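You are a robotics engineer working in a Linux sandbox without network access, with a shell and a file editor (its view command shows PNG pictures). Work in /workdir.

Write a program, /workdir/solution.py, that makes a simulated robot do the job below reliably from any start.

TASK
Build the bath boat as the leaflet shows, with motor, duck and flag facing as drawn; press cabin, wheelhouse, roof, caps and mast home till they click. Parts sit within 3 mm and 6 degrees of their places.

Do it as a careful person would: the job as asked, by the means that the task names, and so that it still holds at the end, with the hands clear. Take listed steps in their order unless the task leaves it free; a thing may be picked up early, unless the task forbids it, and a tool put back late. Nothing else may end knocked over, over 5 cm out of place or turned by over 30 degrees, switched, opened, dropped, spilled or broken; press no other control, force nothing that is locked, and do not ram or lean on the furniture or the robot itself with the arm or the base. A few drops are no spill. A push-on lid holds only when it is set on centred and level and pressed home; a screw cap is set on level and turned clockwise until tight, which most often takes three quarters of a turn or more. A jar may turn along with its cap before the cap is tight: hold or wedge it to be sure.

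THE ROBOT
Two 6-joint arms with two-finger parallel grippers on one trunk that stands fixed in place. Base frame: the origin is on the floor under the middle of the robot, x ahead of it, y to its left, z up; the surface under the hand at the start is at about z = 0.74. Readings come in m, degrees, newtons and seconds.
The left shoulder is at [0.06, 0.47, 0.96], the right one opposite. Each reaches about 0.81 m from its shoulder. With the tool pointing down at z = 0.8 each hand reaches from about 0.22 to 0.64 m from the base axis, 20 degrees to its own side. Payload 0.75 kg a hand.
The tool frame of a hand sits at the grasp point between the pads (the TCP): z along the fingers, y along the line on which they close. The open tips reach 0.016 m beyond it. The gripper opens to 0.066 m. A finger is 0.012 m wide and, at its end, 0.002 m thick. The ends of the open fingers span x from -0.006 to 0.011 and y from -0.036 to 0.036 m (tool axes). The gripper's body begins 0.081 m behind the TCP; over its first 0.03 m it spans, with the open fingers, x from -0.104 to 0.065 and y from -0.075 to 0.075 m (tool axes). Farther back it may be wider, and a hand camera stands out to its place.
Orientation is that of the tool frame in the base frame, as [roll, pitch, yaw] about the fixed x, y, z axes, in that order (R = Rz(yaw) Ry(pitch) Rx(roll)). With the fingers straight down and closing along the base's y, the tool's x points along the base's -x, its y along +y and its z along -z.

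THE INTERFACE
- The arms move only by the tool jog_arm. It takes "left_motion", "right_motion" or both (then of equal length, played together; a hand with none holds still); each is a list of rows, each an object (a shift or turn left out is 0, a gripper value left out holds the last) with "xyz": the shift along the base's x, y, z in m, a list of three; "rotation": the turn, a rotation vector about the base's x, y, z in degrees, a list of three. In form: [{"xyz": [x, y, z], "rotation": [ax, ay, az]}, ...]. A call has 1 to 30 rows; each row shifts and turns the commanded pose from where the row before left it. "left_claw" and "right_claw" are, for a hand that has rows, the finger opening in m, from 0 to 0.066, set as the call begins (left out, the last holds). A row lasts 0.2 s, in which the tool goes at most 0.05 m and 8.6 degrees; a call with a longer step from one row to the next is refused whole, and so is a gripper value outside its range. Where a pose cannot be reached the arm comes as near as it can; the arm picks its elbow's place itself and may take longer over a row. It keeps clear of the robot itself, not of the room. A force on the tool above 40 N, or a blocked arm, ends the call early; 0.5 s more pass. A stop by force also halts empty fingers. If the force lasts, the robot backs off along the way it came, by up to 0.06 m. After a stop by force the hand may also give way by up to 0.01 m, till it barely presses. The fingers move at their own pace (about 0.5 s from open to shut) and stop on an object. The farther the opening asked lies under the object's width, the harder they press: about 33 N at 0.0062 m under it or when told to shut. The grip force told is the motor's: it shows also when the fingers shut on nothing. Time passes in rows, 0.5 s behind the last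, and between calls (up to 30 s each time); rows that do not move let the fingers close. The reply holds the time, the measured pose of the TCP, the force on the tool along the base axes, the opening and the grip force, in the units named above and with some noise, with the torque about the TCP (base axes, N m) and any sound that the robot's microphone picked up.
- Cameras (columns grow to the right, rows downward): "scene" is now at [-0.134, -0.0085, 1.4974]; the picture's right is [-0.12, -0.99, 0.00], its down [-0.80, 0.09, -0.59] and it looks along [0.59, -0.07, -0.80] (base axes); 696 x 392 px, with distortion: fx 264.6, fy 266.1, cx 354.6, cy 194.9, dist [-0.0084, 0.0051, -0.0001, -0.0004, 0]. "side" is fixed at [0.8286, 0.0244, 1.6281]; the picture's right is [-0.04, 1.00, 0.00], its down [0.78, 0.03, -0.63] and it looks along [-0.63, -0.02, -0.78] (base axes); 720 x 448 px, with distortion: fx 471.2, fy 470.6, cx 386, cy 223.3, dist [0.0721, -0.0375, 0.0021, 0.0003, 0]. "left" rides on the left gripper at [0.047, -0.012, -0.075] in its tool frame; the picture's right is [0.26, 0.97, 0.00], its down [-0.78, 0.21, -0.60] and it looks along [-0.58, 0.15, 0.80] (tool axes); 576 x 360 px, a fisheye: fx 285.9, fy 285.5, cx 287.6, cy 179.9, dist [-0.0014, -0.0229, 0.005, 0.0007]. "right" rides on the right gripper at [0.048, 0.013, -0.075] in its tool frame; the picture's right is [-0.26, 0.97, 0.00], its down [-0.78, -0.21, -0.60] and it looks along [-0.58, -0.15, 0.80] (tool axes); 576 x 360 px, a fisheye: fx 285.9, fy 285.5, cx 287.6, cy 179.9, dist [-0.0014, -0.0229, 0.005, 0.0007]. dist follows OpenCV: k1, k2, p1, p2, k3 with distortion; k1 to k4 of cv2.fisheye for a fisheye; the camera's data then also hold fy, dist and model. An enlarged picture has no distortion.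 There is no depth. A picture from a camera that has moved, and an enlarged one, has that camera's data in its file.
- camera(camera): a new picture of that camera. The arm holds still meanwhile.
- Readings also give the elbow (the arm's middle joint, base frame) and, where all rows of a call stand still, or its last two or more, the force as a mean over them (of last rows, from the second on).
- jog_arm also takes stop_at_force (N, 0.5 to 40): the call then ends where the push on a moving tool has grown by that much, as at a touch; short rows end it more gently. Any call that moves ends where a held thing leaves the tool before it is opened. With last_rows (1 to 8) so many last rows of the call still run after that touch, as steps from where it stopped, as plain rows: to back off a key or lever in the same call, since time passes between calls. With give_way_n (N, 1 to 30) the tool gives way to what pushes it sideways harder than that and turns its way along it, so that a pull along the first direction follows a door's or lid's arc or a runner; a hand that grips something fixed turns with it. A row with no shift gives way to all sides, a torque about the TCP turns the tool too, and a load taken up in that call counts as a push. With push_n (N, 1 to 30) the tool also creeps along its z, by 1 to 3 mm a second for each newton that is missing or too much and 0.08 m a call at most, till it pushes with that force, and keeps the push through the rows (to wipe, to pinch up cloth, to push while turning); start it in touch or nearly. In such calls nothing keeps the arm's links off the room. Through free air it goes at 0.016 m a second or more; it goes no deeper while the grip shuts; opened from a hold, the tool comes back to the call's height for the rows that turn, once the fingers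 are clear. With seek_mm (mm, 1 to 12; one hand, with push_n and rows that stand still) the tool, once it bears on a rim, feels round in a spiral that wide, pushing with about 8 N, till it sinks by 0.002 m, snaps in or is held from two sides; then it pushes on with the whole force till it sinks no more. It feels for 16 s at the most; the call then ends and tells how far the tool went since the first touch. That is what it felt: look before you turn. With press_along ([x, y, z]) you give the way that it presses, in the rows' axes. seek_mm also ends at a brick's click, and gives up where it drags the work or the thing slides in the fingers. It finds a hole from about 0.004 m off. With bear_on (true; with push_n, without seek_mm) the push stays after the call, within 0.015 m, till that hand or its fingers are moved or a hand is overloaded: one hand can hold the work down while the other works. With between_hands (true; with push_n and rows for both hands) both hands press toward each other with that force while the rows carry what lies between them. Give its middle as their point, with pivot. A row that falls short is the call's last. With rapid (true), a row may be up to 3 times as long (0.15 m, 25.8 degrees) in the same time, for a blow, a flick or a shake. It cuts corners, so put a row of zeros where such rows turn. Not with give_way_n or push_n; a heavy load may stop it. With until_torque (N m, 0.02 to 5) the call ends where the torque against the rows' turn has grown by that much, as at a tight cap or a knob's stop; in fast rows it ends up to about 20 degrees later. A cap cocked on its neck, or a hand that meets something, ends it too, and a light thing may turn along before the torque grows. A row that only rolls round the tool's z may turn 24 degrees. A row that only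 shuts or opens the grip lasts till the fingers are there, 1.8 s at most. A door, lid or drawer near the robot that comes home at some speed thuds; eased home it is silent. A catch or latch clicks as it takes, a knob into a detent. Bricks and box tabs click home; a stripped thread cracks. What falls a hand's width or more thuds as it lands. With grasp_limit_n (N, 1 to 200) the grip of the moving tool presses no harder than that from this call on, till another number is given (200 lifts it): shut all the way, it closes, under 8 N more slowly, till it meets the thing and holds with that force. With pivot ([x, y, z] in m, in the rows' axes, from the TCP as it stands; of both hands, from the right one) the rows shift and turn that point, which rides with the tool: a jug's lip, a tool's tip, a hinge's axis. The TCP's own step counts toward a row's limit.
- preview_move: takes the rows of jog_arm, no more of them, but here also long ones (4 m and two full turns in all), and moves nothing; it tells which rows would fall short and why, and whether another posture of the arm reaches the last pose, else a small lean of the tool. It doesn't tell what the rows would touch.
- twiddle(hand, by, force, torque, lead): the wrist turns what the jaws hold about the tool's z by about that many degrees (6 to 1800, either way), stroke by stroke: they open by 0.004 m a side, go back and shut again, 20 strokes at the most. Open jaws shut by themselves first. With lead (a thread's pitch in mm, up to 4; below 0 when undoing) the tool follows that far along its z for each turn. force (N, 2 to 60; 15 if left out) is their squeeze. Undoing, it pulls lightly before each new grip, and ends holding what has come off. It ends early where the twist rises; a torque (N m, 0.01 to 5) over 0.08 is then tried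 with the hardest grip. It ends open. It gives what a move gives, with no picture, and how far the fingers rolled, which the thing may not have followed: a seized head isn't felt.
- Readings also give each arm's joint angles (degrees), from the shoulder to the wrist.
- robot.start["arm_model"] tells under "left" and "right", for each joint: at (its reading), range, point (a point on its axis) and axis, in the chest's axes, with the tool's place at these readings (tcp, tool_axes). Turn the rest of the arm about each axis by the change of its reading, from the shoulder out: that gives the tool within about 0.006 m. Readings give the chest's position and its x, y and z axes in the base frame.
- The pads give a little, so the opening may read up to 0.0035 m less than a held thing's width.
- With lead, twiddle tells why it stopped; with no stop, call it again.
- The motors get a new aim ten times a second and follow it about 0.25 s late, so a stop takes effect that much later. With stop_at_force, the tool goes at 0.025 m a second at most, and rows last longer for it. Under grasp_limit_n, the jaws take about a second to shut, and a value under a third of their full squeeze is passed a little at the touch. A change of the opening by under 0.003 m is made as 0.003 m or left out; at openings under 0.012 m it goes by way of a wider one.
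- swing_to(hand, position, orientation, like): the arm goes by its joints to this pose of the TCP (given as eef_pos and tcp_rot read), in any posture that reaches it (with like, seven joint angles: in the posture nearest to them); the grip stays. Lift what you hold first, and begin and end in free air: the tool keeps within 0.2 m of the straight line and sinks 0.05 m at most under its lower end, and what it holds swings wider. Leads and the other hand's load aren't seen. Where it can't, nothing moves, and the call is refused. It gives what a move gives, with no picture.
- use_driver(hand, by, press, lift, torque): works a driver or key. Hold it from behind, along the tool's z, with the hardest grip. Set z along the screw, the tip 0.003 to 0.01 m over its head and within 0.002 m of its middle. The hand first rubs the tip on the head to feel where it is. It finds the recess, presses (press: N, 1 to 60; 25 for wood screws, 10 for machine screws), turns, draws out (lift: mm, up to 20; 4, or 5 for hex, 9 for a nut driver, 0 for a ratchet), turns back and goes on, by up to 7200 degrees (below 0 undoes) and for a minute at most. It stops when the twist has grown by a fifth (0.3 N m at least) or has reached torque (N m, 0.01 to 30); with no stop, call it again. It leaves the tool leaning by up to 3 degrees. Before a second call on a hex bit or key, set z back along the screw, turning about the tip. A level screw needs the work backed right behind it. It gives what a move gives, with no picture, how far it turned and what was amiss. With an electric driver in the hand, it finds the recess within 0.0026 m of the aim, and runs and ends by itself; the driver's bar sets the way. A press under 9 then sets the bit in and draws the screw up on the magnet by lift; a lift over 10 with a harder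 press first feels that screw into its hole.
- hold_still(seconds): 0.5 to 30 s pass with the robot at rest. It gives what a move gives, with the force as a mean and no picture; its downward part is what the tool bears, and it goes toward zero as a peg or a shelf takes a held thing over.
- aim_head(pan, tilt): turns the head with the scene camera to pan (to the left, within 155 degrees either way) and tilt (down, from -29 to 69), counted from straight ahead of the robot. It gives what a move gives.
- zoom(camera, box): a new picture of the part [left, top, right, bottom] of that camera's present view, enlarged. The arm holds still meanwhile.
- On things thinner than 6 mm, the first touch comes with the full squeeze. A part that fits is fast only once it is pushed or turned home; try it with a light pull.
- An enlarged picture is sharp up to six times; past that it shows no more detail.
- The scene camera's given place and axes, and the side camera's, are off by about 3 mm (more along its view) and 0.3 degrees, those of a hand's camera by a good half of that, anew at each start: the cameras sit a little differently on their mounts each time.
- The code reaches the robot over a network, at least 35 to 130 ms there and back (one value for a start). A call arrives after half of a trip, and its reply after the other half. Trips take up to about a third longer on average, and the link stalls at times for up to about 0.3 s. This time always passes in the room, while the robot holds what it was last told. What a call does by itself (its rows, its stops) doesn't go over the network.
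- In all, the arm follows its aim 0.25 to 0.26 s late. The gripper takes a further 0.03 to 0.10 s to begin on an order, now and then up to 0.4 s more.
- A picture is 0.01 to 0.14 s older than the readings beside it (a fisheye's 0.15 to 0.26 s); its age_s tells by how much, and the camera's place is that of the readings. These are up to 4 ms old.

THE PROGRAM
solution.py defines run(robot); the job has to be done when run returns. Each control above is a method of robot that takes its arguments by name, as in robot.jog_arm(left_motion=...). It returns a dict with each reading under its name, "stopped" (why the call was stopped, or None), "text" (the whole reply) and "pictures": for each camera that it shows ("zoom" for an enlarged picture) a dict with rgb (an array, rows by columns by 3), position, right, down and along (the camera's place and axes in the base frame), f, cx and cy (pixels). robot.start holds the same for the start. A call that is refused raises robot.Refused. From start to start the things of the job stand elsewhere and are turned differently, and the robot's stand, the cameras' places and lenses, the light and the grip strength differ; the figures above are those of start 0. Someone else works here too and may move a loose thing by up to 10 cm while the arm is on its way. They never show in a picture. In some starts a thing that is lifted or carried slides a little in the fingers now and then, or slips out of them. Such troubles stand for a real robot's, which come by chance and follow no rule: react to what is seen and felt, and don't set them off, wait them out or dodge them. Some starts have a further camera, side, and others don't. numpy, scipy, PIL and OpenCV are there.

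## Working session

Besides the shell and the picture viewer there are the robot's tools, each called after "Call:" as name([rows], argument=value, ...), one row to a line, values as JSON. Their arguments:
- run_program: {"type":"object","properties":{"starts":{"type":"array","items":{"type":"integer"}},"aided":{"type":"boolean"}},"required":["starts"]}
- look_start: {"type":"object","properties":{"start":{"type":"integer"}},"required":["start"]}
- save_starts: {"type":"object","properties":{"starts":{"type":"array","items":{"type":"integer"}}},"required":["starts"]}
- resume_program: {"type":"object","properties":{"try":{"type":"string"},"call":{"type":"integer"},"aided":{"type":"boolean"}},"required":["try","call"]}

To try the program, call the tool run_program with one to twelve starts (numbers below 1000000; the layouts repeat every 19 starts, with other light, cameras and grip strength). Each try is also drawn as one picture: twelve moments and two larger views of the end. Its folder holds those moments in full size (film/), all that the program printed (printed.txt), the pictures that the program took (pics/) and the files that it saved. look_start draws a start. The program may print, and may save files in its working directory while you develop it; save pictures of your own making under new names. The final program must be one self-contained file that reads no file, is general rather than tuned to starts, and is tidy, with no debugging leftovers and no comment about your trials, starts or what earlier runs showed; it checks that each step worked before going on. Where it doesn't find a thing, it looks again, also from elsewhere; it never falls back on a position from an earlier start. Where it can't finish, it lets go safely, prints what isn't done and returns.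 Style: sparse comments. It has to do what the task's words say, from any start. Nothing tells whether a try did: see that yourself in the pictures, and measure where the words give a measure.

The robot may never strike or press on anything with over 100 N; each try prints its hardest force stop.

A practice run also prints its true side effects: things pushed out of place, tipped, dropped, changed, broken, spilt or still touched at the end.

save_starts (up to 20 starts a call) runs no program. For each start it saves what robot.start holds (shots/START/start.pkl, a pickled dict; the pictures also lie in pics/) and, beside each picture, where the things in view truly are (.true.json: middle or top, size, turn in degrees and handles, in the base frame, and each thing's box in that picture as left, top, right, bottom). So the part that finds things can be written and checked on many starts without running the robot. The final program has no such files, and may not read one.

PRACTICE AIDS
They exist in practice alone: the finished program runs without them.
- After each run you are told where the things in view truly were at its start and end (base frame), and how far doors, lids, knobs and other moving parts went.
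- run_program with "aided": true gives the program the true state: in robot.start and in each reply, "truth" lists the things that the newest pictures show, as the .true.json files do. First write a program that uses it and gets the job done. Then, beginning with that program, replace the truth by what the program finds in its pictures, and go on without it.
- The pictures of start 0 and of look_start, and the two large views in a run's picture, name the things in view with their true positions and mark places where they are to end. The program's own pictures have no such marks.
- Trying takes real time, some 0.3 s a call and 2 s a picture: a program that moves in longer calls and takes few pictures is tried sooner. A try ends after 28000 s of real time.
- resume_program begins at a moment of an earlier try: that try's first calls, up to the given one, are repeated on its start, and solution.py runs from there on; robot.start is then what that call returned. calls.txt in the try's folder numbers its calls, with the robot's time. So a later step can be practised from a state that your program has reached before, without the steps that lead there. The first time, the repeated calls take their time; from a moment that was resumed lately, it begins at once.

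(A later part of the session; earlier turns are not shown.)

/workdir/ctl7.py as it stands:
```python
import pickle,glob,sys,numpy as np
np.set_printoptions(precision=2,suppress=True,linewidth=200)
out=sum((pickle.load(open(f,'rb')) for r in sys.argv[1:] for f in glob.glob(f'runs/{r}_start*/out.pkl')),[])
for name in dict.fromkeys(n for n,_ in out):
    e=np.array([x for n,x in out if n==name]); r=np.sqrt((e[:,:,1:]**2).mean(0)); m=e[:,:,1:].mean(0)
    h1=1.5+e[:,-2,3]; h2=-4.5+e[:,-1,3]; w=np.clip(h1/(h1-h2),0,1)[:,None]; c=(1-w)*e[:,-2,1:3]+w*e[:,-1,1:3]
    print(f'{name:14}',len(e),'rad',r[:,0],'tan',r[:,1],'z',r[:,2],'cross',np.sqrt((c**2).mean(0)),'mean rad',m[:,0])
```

Call:
run_program(starts=[0,1,2])

```text
start 0: the program ran to its end; ended at 1326 s after 632 calls; force stops 0; side effects: none; picture: runs/028_start0/film.png
truly, at the start (base frame, m): toy boat hull middle [0.431, -0.016, 0.763], turned 97.0 degrees; ballast weight middle [0.375, 0.171, 0.763], turned -109.0 degrees; clockwork motor middle [0.302, 0.204, 0.764], turned -26.0 degrees; paddle wheel middle [0.444, 0.457, 0.772], turned 146.0 degrees; upper deck middle [0.228, 0.321, 0.759], turned -91.0 degrees; duck captain middle [0.43, 0.297, 0.761], turned 144.0 degrees; boat funnel middle [0.369, -0.294, 0.766], turned -28.0 degrees; boat funnel middle [0.406, -0.494, 0.751], turned 168.0 degrees; toy life ring middle [0.248, -0.459, 0.753], turned 162.0 degrees; boat cabin middle [0.311, 0.308, 0.776], turned -81.0 degrees; wheelhouse middle [0.428, 0.199, 0.765], turned -44.0 degrees; wheelhouse roof middle [0.273, -0.228, 0.755], turned 166.0 degrees; funnel cap middle [0.417, -0.202, 0.751], turned -83.0 degrees; funnel cap middle [0.464, -0.303, 0.754], turned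 78.0 degrees; flag mast middle [0.361, -0.385, 0.754], turned 106.0 degrees; boat parts board middle [0.322, 0.273, 0.747], turned -91.0 degrees
truly, at the end (base frame, m): toy boat hull middle [0.431, -0.016, 0.763], turned 97.0 degrees; ballast weight middle [0.375, 0.171, 0.763], turned -109.0 degrees; clockwork motor middle [0.302, 0.204, 0.764], turned -26.0 degrees; paddle wheel middle [0.444, 0.457, 0.772], turned 146.0 degrees; upper deck middle [0.228, 0.321, 0.759], turned -91.0 degrees; duck captain middle [0.43, 0.297, 0.761], turned 144.0 degrees; boat funnel middle [0.369, -0.294, 0.766], turned -28.0 degrees; boat funnel middle [0.406, -0.494, 0.751], turned 168.0 degrees; toy life ring middle [0.248, -0.459, 0.753], turned 162.0 degrees; boat cabin middle [0.311, 0.308, 0.776], turned -81.0 degrees; wheelhouse middle [0.428, 0.199, 0.765], turned -44.0 degrees; wheelhouse roof middle [0.273, -0.228, 0.755], turned 166.0 degrees; funnel cap middle [0.417, -0.202, 0.751], turned -83.0 degrees; funnel cap middle [0.464, -0.303, 0.754], turned 78.0 degrees; flag mast middle [0.361, -0.385, 0.754], turned 106.0 degrees; bath boat leaflet middle [0.649, -0.044, 0.873], turned -90.0 degrees
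done 0 calls 632 looks 0 real 1055s cpu 6s

start 1: the program ran to its end; ended at 1368 s after 639 calls; force stops 0; side effects: none; picture: runs/028_start1/film.png
truly, at the start (base frame, m): toy boat hull middle [0.501, -0.048, 0.763], turned 120.0 degrees; ballast weight middle [0.445, 0.139, 0.751], turned 173.0 degrees; clockwork motor middle [0.562, 0.182, 0.752], turned 64.0 degrees; paddle wheel middle [0.53, 0.287, 0.775], turned 56.0 degrees; upper deck middle [0.329, 0.348, 0.759], turned -97.0 degrees; duck captain middle [0.451, 0.22, 0.761], turned 68.0 degrees; boat funnel middle [0.423, -0.225, 0.766], turned -108.0 degrees; boat funnel middle [0.531, -0.359, 0.766], turned 65.0 degrees; toy life ring middle [0.357, -0.217, 0.75], turned -98.0 degrees; boat cabin middle [0.418, 0.338, 0.787], turned -97.0 degrees; wheelhouse middle [0.334, 0.179, 0.765], turned -86.0 degrees; wheelhouse roof middle [0.448, -0.451, 0.755], turned -137.0 degrees; funnel cap middle [0.508, -0.304, 0.754], turned 3.0 degrees; funnel cap middle [0.565, -0.416, 0.752], turned 109.0 degrees; flag mast middle [0.46, -0.339, 0.754], turned 117.0 degrees; boat parts board middle [0.418, 0.293, 0.747], turned -97.0 degrees
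truly, at the end (base frame, m): toy boat hull middle [0.501, -0.048, 0.763], turned 120.0 degrees; ballast weight middle [0.445, 0.139, 0.751], turned 173.0 degrees; clockwork motor middle [0.562, 0.182, 0.752], turned 64.0 degrees; paddle wheel middle [0.53, 0.287, 0.775], turned 56.0 degrees; upper deck middle [0.329, 0.348, 0.759], turned -97.0 degrees; duck captain middle [0.451, 0.22, 0.761], turned 68.0 degrees; boat funnel middle [0.423, -0.225, 0.766], turned -108.0 degrees; boat funnel middle [0.531, -0.359, 0.766], turned 65.0 degrees; toy life ring middle [0.357, -0.217, 0.75], turned -98.0 degrees; boat cabin middle [0.418, 0.338, 0.787], turned -97.0 degrees; wheelhouse middle [0.334, 0.179, 0.765], turned -86.0 degrees; wheelhouse roof middle [0.448, -0.451, 0.755], turned -137.0 degrees; funnel cap middle [0.508, -0.304, 0.754], turned 3.0 degrees; funnel cap middle [0.565, -0.416, 0.752], turned 109.0 degrees; flag mast middle [0.46, -0.339, 0.754], turned 117.0 degrees; boat trim board middle [0.418, -0.347, 0.752], turned -86.0 degrees
done 0 calls 639 looks 0 real 1072s cpu 6s

start 2: the program ran to its end; ended at 1329 s after 634 calls; force stops 0; side effects: none; picture: runs/028_start2/film.png
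truly, at the start (base frame, m): toy boat hull middle [0.435, -0.126, 0.763], turned 162.0 degrees; ballast weight middle [0.464, 0.109, 0.763], turned -50.0 degrees; clockwork motor middle [0.5, 0.354, 0.761], turned 138.0 degrees; paddle wheel middle [0.362, 0.223, 0.775], turned -175.0 degrees; upper deck middle [0.265, 0.265, 0.759], turned -87.0 degrees; duck captain middle [0.414, 0.236, 0.761], turned 103.0 degrees; boat funnel middle [0.469, -0.484, 0.766], turned 63.0 degrees; boat funnel middle [0.441, -0.347, 0.766], turned 78.0 degrees; toy life ring middle [0.313, -0.368, 0.753], turned -164.0 degrees; boat cabin middle [0.341, 0.354, 0.776], turned -93.0 degrees; wheelhouse middle [0.343, 0.134, 0.765], turned 25.0 degrees; wheelhouse roof middle [0.321, -0.305, 0.755], turned -72.0 degrees; funnel cap middle [0.341, -0.451, 0.754], turned -139.0 degrees; funnel cap middle [0.406, -0.401, 0.754], turned 112.0 degrees; flag mast middle [0.413, -0.484, 0.751], turned -24.0 degrees; boat parts board middle [0.363, 0.226, 0.747], turned -87.0 degrees
truly, at the end (base frame, m): toy boat hull middle [0.435, -0.126, 0.763], turned 162.0 degrees; ballast weight middle [0.464, 0.109, 0.763], turned -50.0 degrees; clockwork motor middle [0.5, 0.354, 0.761], turned 138.0 degrees; paddle wheel middle [0.362, 0.223, 0.775], turned -175.0 degrees; upper deck middle [0.265, 0.265, 0.759], turned -87.0 degrees; duck captain middle [0.414, 0.236, 0.761], turned 103.0 degrees; boat funnel middle [0.469, -0.484, 0.766], turned 63.0 degrees; boat funnel middle [0.441, -0.347, 0.766], turned 78.0 degrees; toy life ring middle [0.313, -0.368, 0.753], turned -164.0 degrees; boat cabin middle [0.341, 0.354, 0.776], turned -93.0 degrees; wheelhouse middle [0.343, 0.134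, 0.765], turned 25.0 degrees; wheelhouse roof middle [0.321, -0.305, 0.755], turned -72.0 degrees; funnel cap middle [0.341, -0.451, 0.754], turned -139.0 degrees; funnel cap middle [0.406, -0.401, 0.754], turned 112.0 degrees; flag mast middle [0.413, -0.484, 0.751], turned -24.0 degrees; boat trim board middle [0.364, -0.381, 0.752], turned -93.0 degrees
done 0 calls 634 looks 0 real 1058s cpu 6s
```

```bash
cd /workdir && python ctl7.py 028
```

```text
old            27 rad [1.42 1.43 0.77 0.65 0.62 0.98] tan [0.63 0.49 0.55 0.61 0.35 0.66] z [1.57 2.13 1.01 1.56 1.54 1.2 ] cross [0.49 0.34] mean rad [ 0.88 -0.66 -0.11 -0.09  0.02  0.19]
p.1            27 rad [1.39 1.75 1.53 0.79 0.75 0.64] tan [0.72 0.62 0.53 0.45 0.5  0.53] z [1.36 1.79 1.69 1.24 1.22 1.52] cross [0.63 0.45] mean rad [ 0.97 -0.28 -1.04 -0.45 -0.07 -0.04]
p.1g.5         27 rad [1.41 1.44 0.99 0.74 0.63 0.94] tan [0.64 0.61 0.48 0.41 0.52 0.53] z [1.3  1.31 1.62 1.72 1.26 1.69] cross [0.74 0.45] mean rad [ 0.67  0.38 -0.71 -0.4  -0.27 -0.04]
p.1g.5wig      27 rad [1.32 1.03 0.79 0.57 0.64 0.98] tan [0.6  0.68 0.68 0.51 0.41 0.48] z [0.61 1.67 1.24 0.98 1.07 1.42] cross [0.51 0.35] mean rad [ 0.97 -0.34 -0.5  -0.13 -0.06 -0.31]
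p.17g.5side    27 rad [1.21 1.17 0.88 0.72 0.66 0.68] tan [0.65 0.62 0.81 0.68 0.51 0.57] z [1.11 1.33 1.63 1.51 1.36 1.39] cross [0.59 0.44] mean rad [ 0.92 -0.43 -0.45 -0.19 -0.12 -0.11]
oldwig         27 rad [1.53 1.41 0.95 0.65 0.64 1.08] tan [0.73 0.72 0.64 0.47 0.48 0.72] z [1.57 1.98 1.77 0.9  1.24 1.4 ] cross [0.63 0.37] mean rad [ 0.81 -0.55 -0.39  0.02 -0.14  0.27]
```

```bash
cd /workdir && cat eng.py; for s in 31 32 33 34 39; do echo "== $s"; python eng.py 020_start$s wheelhouse cap | cut -c1-150; done | head -150
```

```text
import glob,sys,re,numpy as np
for kind in sys.argv[2:]:
  for run in sorted(glob.glob(f'runs/{sys.argv[1]}_start*')):
    cur=None;s='';on=False
    for l in open(run+'/log.txt'):
        if run.endswith('020_start35') and l[0]=='[' and int(l[1:l.index(']')])>700: break
        m=re.search(r'\] PUT (\w[\w ]*)$',l)
        if m and 'done' not in l: cur=m[1]
        if not cur or kind not in cur: continue
        if 'ENGAGE entry' in l: on=True;s=f'{run[-2:]} {cur[:5]}:'
        if not on: continue
        m=re.search(r' go .* F \[(.*?)\] w\S+ (T?)',l)
        if m: fz=m[1].split(',')[2].strip();T=m[2]
        m=re.search(r'miss \[(.*?)\].* h ([-\d.]+)',l)
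        if m: v=eval(m[1]);s+=f' {np.hypot(v[0],v[1]):.1f}/{m[2]}'+(f'({fz})' if T else '')
        m=re.search(r'shake ([\d.]+) \[(.*?)\] h ([-\d.]+) \(\[(.*?)\]',l)
        if m: v=eval(m[4]);s+=f' S{float(m[1])*1000:g}:{np.hypot(v[0],v[1]):.1f}/{m[3]}'
        if 'LOOK' in l: s+=' L'
        if 'DRAG' in l or 'TROUBLE' in l: on=False;print(s)
== 31
== 32
== 33
== 34
== 39
```

```bash
cd /workdir && ls && cat mk.sh && wc -l src/*.py && cat src/p_job.py
```

```text
an1.py
an2.py
an3.py
an4.py
an5.py
arm1.pkl
arm1.py
armfit.py
bias.py
calib0.py
calib1.py
ck.py
col0.py
col1.py
ctl.py
ctl2.py
ctl3.py
ctl4.py
ctl5.py
ctl6.py
ctl7.py
det1.py
dev.py
ds.py
duck.py
ed.py
eng.py
exp
fingfit.py
fitall.py
fmask.py
fr.py
fr2.py
hooks.py
hooks_names.py
hull0.pkl
hullmove.py
inhand.py
jolt.py
jumps.py
kin0.py
lg.sh
lk.py
mc.log
mc.pkl
mc.py
mk.sh
mont.py
moved.py
ov.py
par.json
parfit.py
parts0.pkl
pics
pk.py
pl.py
plan1.py
plot.py
refine.py
rev.py
runs
seats.py
shots
showtrue.py
sm.py
sol_020.py
solution.py
src
src_v1
src_v2
src_v3
start0
t.py
tri.py
truthlib.py
why2.py
#!/bin/bash
# dev build: pieces, an optional override, hooks
cd /workdir; cat src/*.py $1 hooks.py > solution.py; python -c "import ast;ast.parse(open('solution.py').read())"
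   103 src/a_math.py
   109 src/b_shape.py
    59 src/c_colour.py
   270 src/c_parts.py
   204 src/d_view.py
   112 src/e_fit.py
   146 src/f_find.py
    54 src/k_kin.py
   138 src/l_belief.py
   258 src/m_plan.py
   213 src/n_arm.py
   380 src/o_eyes.py
   458 src/p_job.py
  2504 total


# ---------------------------------------------------------------- building

SLANT = 0.2
PECKS = [np.zeros(3)] * 2 + [r * MM * rz(a * DEG)[:, 0] for r, turn in ((0.9, 0), (1.7, 45)) for a in np.add((0, 180, 90, 270), turn)]


class Placing:
    """A held part on its way to a pose on the table or, riding with the mate, to a seat."""

    def __init__(self, part, move, seat=None, mate=None):
        self.part, self.move, self.arm, self.seat, self.mate = part, move, move.arm, seat, mate
        self.entry, self.clear = (seat.entry, seat.clear) if seat else (0.0, 0.0)
        self.local = inv(mate.T) @ move.goal if mate else move.goal
        shape, up = part.shape, self.local[2, :3]
        self.lead = shape.middle + up * ((shape.convex - shape.middle) @ up).min() * (part.kind is not WHEEL)
        self.aside = np.zeros(3)

    @property
    def goal(self):
        return self.mate.T @ self.local if self.mate else self.local

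    @property
    def offset(self):
        return apply(self.part.T, self.lead) - apply(self.goal, self.lead)

    @property
    def height(self):
        return self.offset[2]

    @property
    def tilt(self):
        return angle(self.part.T[2, :3], self.goal[2, :3])

    @property
    def point(self):
        return apply(self.part.local, self.lead)

    def aim(self, height):
        """The way down slants inward while there is room, so that shoulder and elbow never have to turn back."""
        slant = SLANT * np.clip(height - self.clear - 0.002, 0, 0.03) * self.arm.outward(self.goal)
        return shifted(self.goal, self.aside + slant + height * EZ) @ inv(self.part.local), self.point


class Builder(Bench):
    def __init__(self, robot):
        super().__init__(robot)
        self.hold, self.shunned = None, []

    def mate(self, seat):
        return next(t for t in self.things if t.kind is seat.mate)

    def misfit(self, part, seat):
        """Shift and turn from the nearest right place to a part, in the mate's axes."""
        goal = min((seat.local @ fit for fit in part.kind.fits), key=lambda T: norm(gap(T, inv(self.mate(seat).T) @ part.T)[3:]))
        here = inv(self.mate(seat).T) @ part.T
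        turn = gap(goal, here)[3:]
        if len(part.kind.fits) >= 24:
            turn = rotvec(align(goal[:3, 2], here[:3, 2]))
        return np.r_[middle(part.shape, here) - middle(part.shape, goal), turn]

    def stops(self, part, seat, relief, all_ways):
        kind, now = part.kind, levelled(part.kind, -part.T[2, :3])
        downs = [] if kind is MAST else [kind.rests[0]]
        if abs(now[2]) < 0.5:
            downs.append(now)
        if all_ways:
            downs += [levelled(kind, down) for down in kind.rests[1:]]
        spots = free_spots(self.arms, relief, self.inside, min(kind.shape.radius, 0.05), 2 if all_ways else 4)
        stops = [resting(kind.shape, down, a * DEG, spot) for spot in spots for a in range(0, 360, 30) for down in downs]
        if kind is MAST:
            stops += [self.mate(seat).T @ seat.local @ pose(R=rz(a * DEG)) for a in range(15, 360, 15)]
        return stops

    def next_move(self, part, seat):
        relief = self.relief(part)
        goals = [self.mate(seat).T @ seat.local @ fit for fit in part.kind.fits]
        best = None
        for effort in range(1 if self.sits(part, seat) else 3):
            stops = self.stops(part, seat, relief, effort == 2) if effort else ()
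            best = plan(self.arms, part.kind, part.T, goals, relief, stops, seat.entry, True, 0.0, self.hold, self.shunned)
            if best and (effort or best.cost < EXTRA_MOVE + 0.5):
                break
        return best

    def way_in(self, part, move, relief):
        """The direction from which the open fingers can reach a grasp."""
        T = part.T @ move.grasp
        ways = [unit(EZ - T[:3, 1] * T[2, 1]), -T[:3, 2]]
        play = (move.opening - move.width) / 2

        def bumps(way):
            poses = np.array([shifted(T, way * d) for d in (0.006, 0.014, 0.024, 0.036)])
            room = room_cost(relief, move.arm.side, poses, np.full(4, move.width), np.full(4, play))
            return np.isinf(room).sum() + sum(not Grasps.clear(part.kind, inv(part.T) @ P, move.width, play) for P in poses)

        return min(ways, key=bumps)

    def over(self, arm, T, relief, width, least):
        """The pose raised until the hand, opened so wide, is clear of all things."""
        clearance = relief.clearance(placed(T[None], arm.points(width)), 8)[0][0]
        return shifted(T, EZ * max(least, 0.012 - clearance))

    def check(self, arm, thing):
        """Looks at a thing; one that was never recognised from close by is searched for once more."""
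        seen = thing in self.look(arm, thing)
        if not (seen or thing.sure or thing.parent or thing.wrong):
            self.lose(thing)
        if not thing.known:
            raise Trouble(f"the {thing.name} is not where it was")

    def pick(self, part, move):
        """Takes hold of a part, unless it turns out to lie otherwise than planned for."""
        arm, planned = move.arm, part.T
        way = self.way_in(part, move, self.relief(part))

        def grasp(back):
            return shifted(part.T @ move.grasp, way * back + 0.5 * SLANT * back * arm.outward(part.T))

        def as_planned():
            self.check(arm, part)
            return norm(middle(part.shape, planned) - part.middle) < 0.005 and norm(gap(planned, part.T)[3:]) < 8 * DEG

        self.fly(arm, self.over(arm, grasp(0.035), self.relief(), WIDE, 0.005), 0.015)
        if arm.width < WIDE - 0.002:
            arm.grip(WIDE)
        if not part.parent and part is not self.hull:
            part.loosen(doubts(1, 2, 3, 3))
            part.rested = False
        if not as_planned():
            return False
        planned = part.T
        arm.steer(grasp(0.032), move.pinch)
        arm.grip(move.opening)
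        arm.steer(grasp(0.022), move.pinch)
        if not as_planned():
            return False
        arm.reach(grasp(0.014), move.pinch, (0.6, 2, 1.2), 3)
        arm.steer(grasp(0.005), move.pinch, 0.005)
        arm.steer(grasp(0.0), move.pinch, 0.003, slack=(0.5, 0.35, 1.2))
        if not arm.landed:
            arm.reach(grasp(0.0), move.pinch, (0.8, 0.6, 1.5), 2)
        if arm.miss(grasp(0.0), move.pinch, arm.tool.q)[0][2] > -0.0035:
            arm.grip(0)
        if not -0.0045 < arm.width - move.width < 0.002:
            self.shunned.append(move)
            arm.grip(move.opening)
            arm.steer(shifted(arm.tool.T, way * 0.035))
            part.loosen(doubts(3, 1, 5, 10))
            self.uneasy = True
            raise Trouble(f"the fingers missed the {part.name}")
        self.grasped(part, move)
        return True

    def grasped(self, part, move):
        """Takes in that the closed fingers have centred the part and squared it up."""
        arm = move.arm
        part.hand_over(arm.tool)
        part.loosen(np.diag(np.square([0.6 * MM, 2 * MM, 0.6 * MM, 4 * DEG, 2 * DEG, 4 * DEG])))
        centre, axis = apply(move.grasp, move.pinch), move.grasp[:3, 1]
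        if part.kind.rolls and abs(axis[2]) < 0.5:
            axis = unit(part.local[1, :3] * [1, 1, 0])
            centre = centre * [0, 0, 1]
        H = np.zeros((3, len(self.belief.P)))
        H[:, part.slot] = np.vstack([lever(apply(part.local, centre) - apply(part.local, part.pivot))[1], np.eye(6)[[3, 5]]])
        turn = rotvec(align(part.local[:3, :3] @ axis, EY))
        self.belief.observe(H, np.r_[-apply(part.local, centre)[1], turn[[0, 2]]], [0.3 * MM, DEG, DEG])
        arm.held, self.hold = part, move
        part.rested = part.built = part.doubted = False

    def lift(self, arm, height):
        start = arm.tool.T
        for up in np.linspace(0.006, height, math.ceil(height / 0.025) + 1):
            arm.steer(shifted(start, up * EZ), pace=0.004 if up < 0.01 else 0.008, slack=(0.5, 1.5, 1.5))

    def inspect(self, arm, part, mate=None):
        """Looks at a part and at all that bears its mate."""
        bearers = [t for t in self.things if mate and (t is mate or (t.kind in (HULL, DECK) and mate.rides_on(t)))]
        self.look(arm, part, *bearers)
        if mate and not self.hull.known:
            raise Trouble("the boat has moved")

    def watch(self, placing):
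        part, move = placing.part, placing.move
        part.loosen(doubts(0.4, 0.4, 1, 1))
        self.inspect(move.arm, part, placing.mate)
        slid = gap(move.grasp, inv(part.local))
        if norm(apply(part.local @ move.grasp, move.pinch) - move.pinch) > 0.005 or norm(slid[3:]) > 10 * DEG:
            raise Trouble(f"the {part.name} has slid in the fingers")
        if part.doubted and placing.seat and len(self.shunned) < 3:
            self.shunned.append(move)
            raise Trouble(f"the {part.name} hangs askew in the fingers")

    def approach(self, placing):
        arm, entry = placing.arm, placing.entry
        self.fly(arm, placing.aim(entry + 0.03)[0], 0.015)
        for stages in ((), (0.021, 0.014), (0.009, 0.005)) if placing.seat else ((), (0.02, 0.012)):
            for above in stages:
                arm.steer(*placing.aim(entry + above))
            self.watch(placing)
            if norm(placing.goal[:3, 3] - placing.move.goal[:3, 3]) > 0.012:
                raise Trouble("the boat has shifted")

    def set_down(self, part, move):
        placing = Placing(part, move)
        self.approach(placing)
        self.lower(placing, 0.0008)
        self.release(placing)

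    def insert(self, part, move, seat):
        """Brings the held part into its seat and, unless it is to be taken out again, pushes it home."""
        arm, placing = move.arm, Placing(part, move, seat, self.mate(seat))
        arm.clicked, clicks = False, seat.clicks and move.final
        if norm(placing.offset) > 0.005:
            self.approach(placing)
            self.engage(placing)
            self.lower(placing, 0.0008 if move.final else 0.003)
            self.dragged(placing)
        if move.final and (clicks or placing.height > 0.0018) and not arm.clicked:
            part.loosen(doubts(0.5, 0.5, 2, 1))
            self.watch(placing)
            if part.kind is MAST:
                self.face(placing)
            if norm(placing.offset[:2]) < 0.0025 and placing.tilt < 4 * DEG:
                self.push_home(placing, clicks)
            elif clicks or placing.height > 0.005:
                self.withdraw(placing, "is not square in its seat")
        if placing.height > (0.003 if clicks else 0.008 if part.kind is WHEEL else 0.006) and not arm.clicked:
            self.withdraw(placing, "does not go in")
        self.release(placing)
        part.snapped = arm.clicked

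    def face(self, placing):
        """Turns a part in its round seat until it points the right way."""
        for _ in range(3):
            turn = heading(inv(placing.part.T) @ placing.goal)
            if abs(turn) < 2 * DEG:
                return
            placing.arm.steer(placing.part.T @ pose(R=rz(turn)) @ inv(placing.part.local), placing.point, touching=True)
            self.jostled(placing.mate, 1.5)
            self.watch(placing)

    def withdraw(self, placing, why):
        self.shunned.append(placing.move)
        self.lift(placing.arm, max(0.01, placing.entry + 0.015 - placing.height))
        self.hull.loosen(doubts(2, 0, 0, 1))
        raise Trouble(f"the {placing.part.name} {why}")

    def engage(self, placing):
        """Dips the part into its seat; where it lands on the rim, it shakes it, then tries again a little aside."""
        arm, entry, caught = placing.arm, placing.entry, placing.seat.caught

        def engaged():
            return placing.height < caught or arm.clicked

        for placing.aside in PECKS:
            arm.steer(*placing.aim(entry + 0.0025))
            arm.reach(*placing.aim(entry + 0.0015), tries=3)
            arm.steer(*placing.aim(caught - 0.0017), 0.0025, True)
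            for radius in (0.0015, 0.003):
                if not engaged():
                    self.sink(placing, caught - 0.0022)
                if not engaged():
                    arm.shake(placing.point, radius)
            if engaged():
                return
            arm.steer(*placing.aim(entry + 0.012), 0.004)
            arm.steer(*placing.aim(entry + 0.006))
            self.jostled(placing.mate, 0.7)
            placing.part.loosen(doubts(0.3, 0.3, 2, 0.5))
            self.watch(placing)
        self.withdraw(placing, "does not find its seat")

    def sink(self, placing, height):
        placing.arm.steer(*placing.aim(height), 0.004, True, (0.7, 0.4, 0.8))

    def lower(self, placing, enough):
        """Goes down step by step until the part is low enough or sinks no more."""
        arm, stalls = placing.arm, 0
        while placing.height > enough and not (placing.seat and arm.clicked):
            before = placing.height
            self.sink(placing, before - 0.012 if before > 0.016 else 0.003 if before > 0.006 else enough - 0.0008)
            if before - placing.height < 0.001:
                stalls += 1
                if placing.height < 0.003 or stalls == (3 if placing.seat else 2):
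                    return
                if placing.seat:
                    arm.shake(placing.point, 0.002)

    def jostled(self, mate, mm):
        self.hull.loosen(doubts(mm, 0, 0, 0.6 * mm))
        for deck in self.things:
            if deck.kind is DECK and deck.built:
                deck.loosen(doubts(0.5, 0, 0, 1.5 if mate.kind in (DECK, WHEELHOUSE) else 0.7))

    def dragged(self, placing):
        """The boat is light, so it follows a part that is in its seat."""
        offset = placing.offset * [1, 1, 0]
        self.hull.local = shifted(self.hull.local, offset)
        self.jostled(placing.mate, 1 + 0.6 * norm(offset) / MM)
        placing.aside = np.zeros(3)

    def push_home(self, placing, clicks):
        """Pushes harder step by step until the part has clicked or, if it has no click, is down."""
        arm = placing.arm
        for force in (10, 16, 21, 26, 30, 32, 34, 34) if clicks else (8, 12, 16, 20, 24):
            if arm.clicked or (placing.height < 0.001 and not clicks):
                break
            arm.press(force)
        arm.press(3)
        self.dragged(placing)

    def release(self, placing):
        arm, part, move = placing.arm, placing.part, placing.move
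        arm.grip(move.opening)
        arm.held = self.hold = None
        if placing.seat:
            spin = heading(inv(placing.goal) @ part.T) * part.kind.rolls
            rise = max(0.5, 0.7 * placing.height / MM)
            part.reset(placing.goal @ pose(R=rz(spin)), doubts(0.6, rise, 1 + rise, 2.5), placing.mate)
        else:
            part.hand_over(None)
            part.loosen(doubts(1.5, 1 + abs(placing.height) / MM, 5, 3))
            self.rest(part)
        move.grasp = inv(part.T) @ arm.tool.T
        way = self.way_in(part, move, self.relief(part))
        start = arm.tool.T
        arm.steer(shifted(start, way * 0.008), move.pinch, 0.004, slack=(0.5, 1.5, 1.5))
        arm.steer(shifted(start, way * 0.03), move.pinch, slack=(0.5, 1.5, 1.5))
        clear = self.over(arm, arm.tool.T, self.relief(), WIDE, 0.0)
        if clear[2, 3] > arm.tool.T[2, 3] + 0.006:
            arm.steer(clear, pace=0.015, slack=(1, 1.5, 1.5))
        arm.grip(WIDE)
        self.inspect(arm, part, placing.mate)

    def let_go(self):
        """Sets the held part down on a free spot, much as it hangs in the hand."""
        move = copy.copy(self.hold)
        arm, part = move.arm, move.arm.held
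        down = -part.T[2, :3]
        if angle(levelled(part.kind, down), down) < 20 * DEG:
            down = levelled(part.kind, down)
        relief = self.relief()
        spots = free_spots([arm], relief, self.inside, min(part.shape.radius, 0.05))
        goals = np.array([resting(part.shape, down, a * DEG, spot) for spot in spots for a in range(0, 360, 30)] + [part.T])
        hands = goals @ inv(part.local)
        short = np.maximum(0.002 - relief.clearance(placed(hands, arm.points(move.opening)), 3)[0], 0)
        best = (posture_cost(arm.tool, hands) + 400 * short + np.arange(len(goals)) // (len(goals) - 1 or 1) * 99).argmin()
        move.goal, move.grasp = shifted(goals[best], max(0.0, short[best] - 0.002) * EZ), inv(part.local)
        self.set_down(part, move)

    def recover(self):
        """After trouble: a stopped hand goes up a little, and a part that has left the fingers counts as lost."""
        for arm in self.arms:
            with contextlib.suppress(Trouble):
                if arm.stopped and not arm.parked:
                    self.uneasy = True
                    arm.follow([arm.tool.q])
                    self.lift(arm, 0.02)
            if arm.held:
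                with contextlib.suppress(Trouble):
                    arm.grip(0)
                if arm.width < max(self.hold.width - 0.006, 0.0012):
                    self.lose(arm.held)
                    arm.held.placed = False
                    arm.held = self.hold = None

    def berth(self):
        """Brings the hull to where both arms can work on it."""
        for _ in range(6):
            try:
                self.locate(self.hull)
                relief = self.relief(self.hull)
                parts = [(t.kind, t.T if t.placed else self.hull.T) for t in self.things]
                poses, costs, stay = berths(self.arms, self.hull.T, parts, relief, self.inside)
                if stay[0] and not self.hold:
                    return
                move = plan(self.arms, HULL, self.hull.T, poses[~stay], relief, (), 0.0, False, costs[~stay], self.hold, self.shunned)
                if not move:
                    return self.let_go() if self.hold else None
                if self.hold or self.pick(self.hull, move):
                    self.lift(move.arm, 0.02)
                    return self.set_down(self.hull, move)
            except Trouble:
                self.recover()

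    def sits(self, part, seat):
        off = self.misfit(part, seat)
        return part.parent is self.mate(seat) and norm(off[:2]) < 0.0025 and abs(off[2]) < 0.003 and norm(off[3:]) < 4.5 * DEG

    def advance(self, part, seat):
        """One move of a part toward its seat. Tells whether it was the one that should bring it home."""
        self.locate(part, self.hull)
        move = None if self.hold and part.doubted else self.next_move(part, seat)
        if not move and self.hold:
            self.let_go()
            return False
        if not move:
            raise Trouble(f"no way to take the {part.name} to its place")
        if not self.hold:
            seated, only_press = part.parent is not None, move.final and self.sits(part, seat)
            if not self.pick(part, move):
                return False
            if not only_press:
                self.lift(move.arm, seat.entry + 0.012 if seated else 0.02)
        if norm((self.mate(seat).T @ seat.local)[:3, 3] - move.goal[:3, 3]) < 0.04:
            self.insert(part, move, seat)
        else:
            self.set_down(part, move)
        return move.final

    def install(self, seat):
        self.shunned, presses, reason = [], 0, "it does not sit right"
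        for _ in range(10):
            part = min((t for t in self.things if t.kind is seat.kind and not t.built),
                       key=lambda t: (not t.parent, not t.known, norm(t.middle - self.hull.middle)))
            try:
                if self.advance(part, seat) and (part.snapped or self.sits(part, seat)):
                    presses += 1
                    if part.snapped or not seat.clicks or (presses > 1 and self.misfit(part, seat)[2] < 0.0008):
                        part.built = True
                        return
                    reason = "it does not click"
            except Trouble as trouble:
                reason = str(trouble)
                self.recover()
        raise Trouble(f"the {seat.kind.name} is not in place ({reason})")

    def build(self):
        self.survey()
        self.tour()
        self.caution = 0
        self.berth()
        for seat in STEPS:
            self.install(seat)

    def finish(self):
        """Leaves both hands empty and clear."""
        for _ in range(3):
            try:
                if self.hold:
                    self.let_go()
                for arm in self.arms:
                    self.park(arm)
                return
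            except Trouble:
                self.recover()


def run(robot):
    builder = Builder(robot)
    try:
        builder.build()
    except Trouble as trouble:
        left = [thing.name for thing in builder.things[1:] if not thing.built]
        print(f"The boat is not finished: {trouble}. Not fitted: {', '.join(left)}.")
    builder.finish()
```

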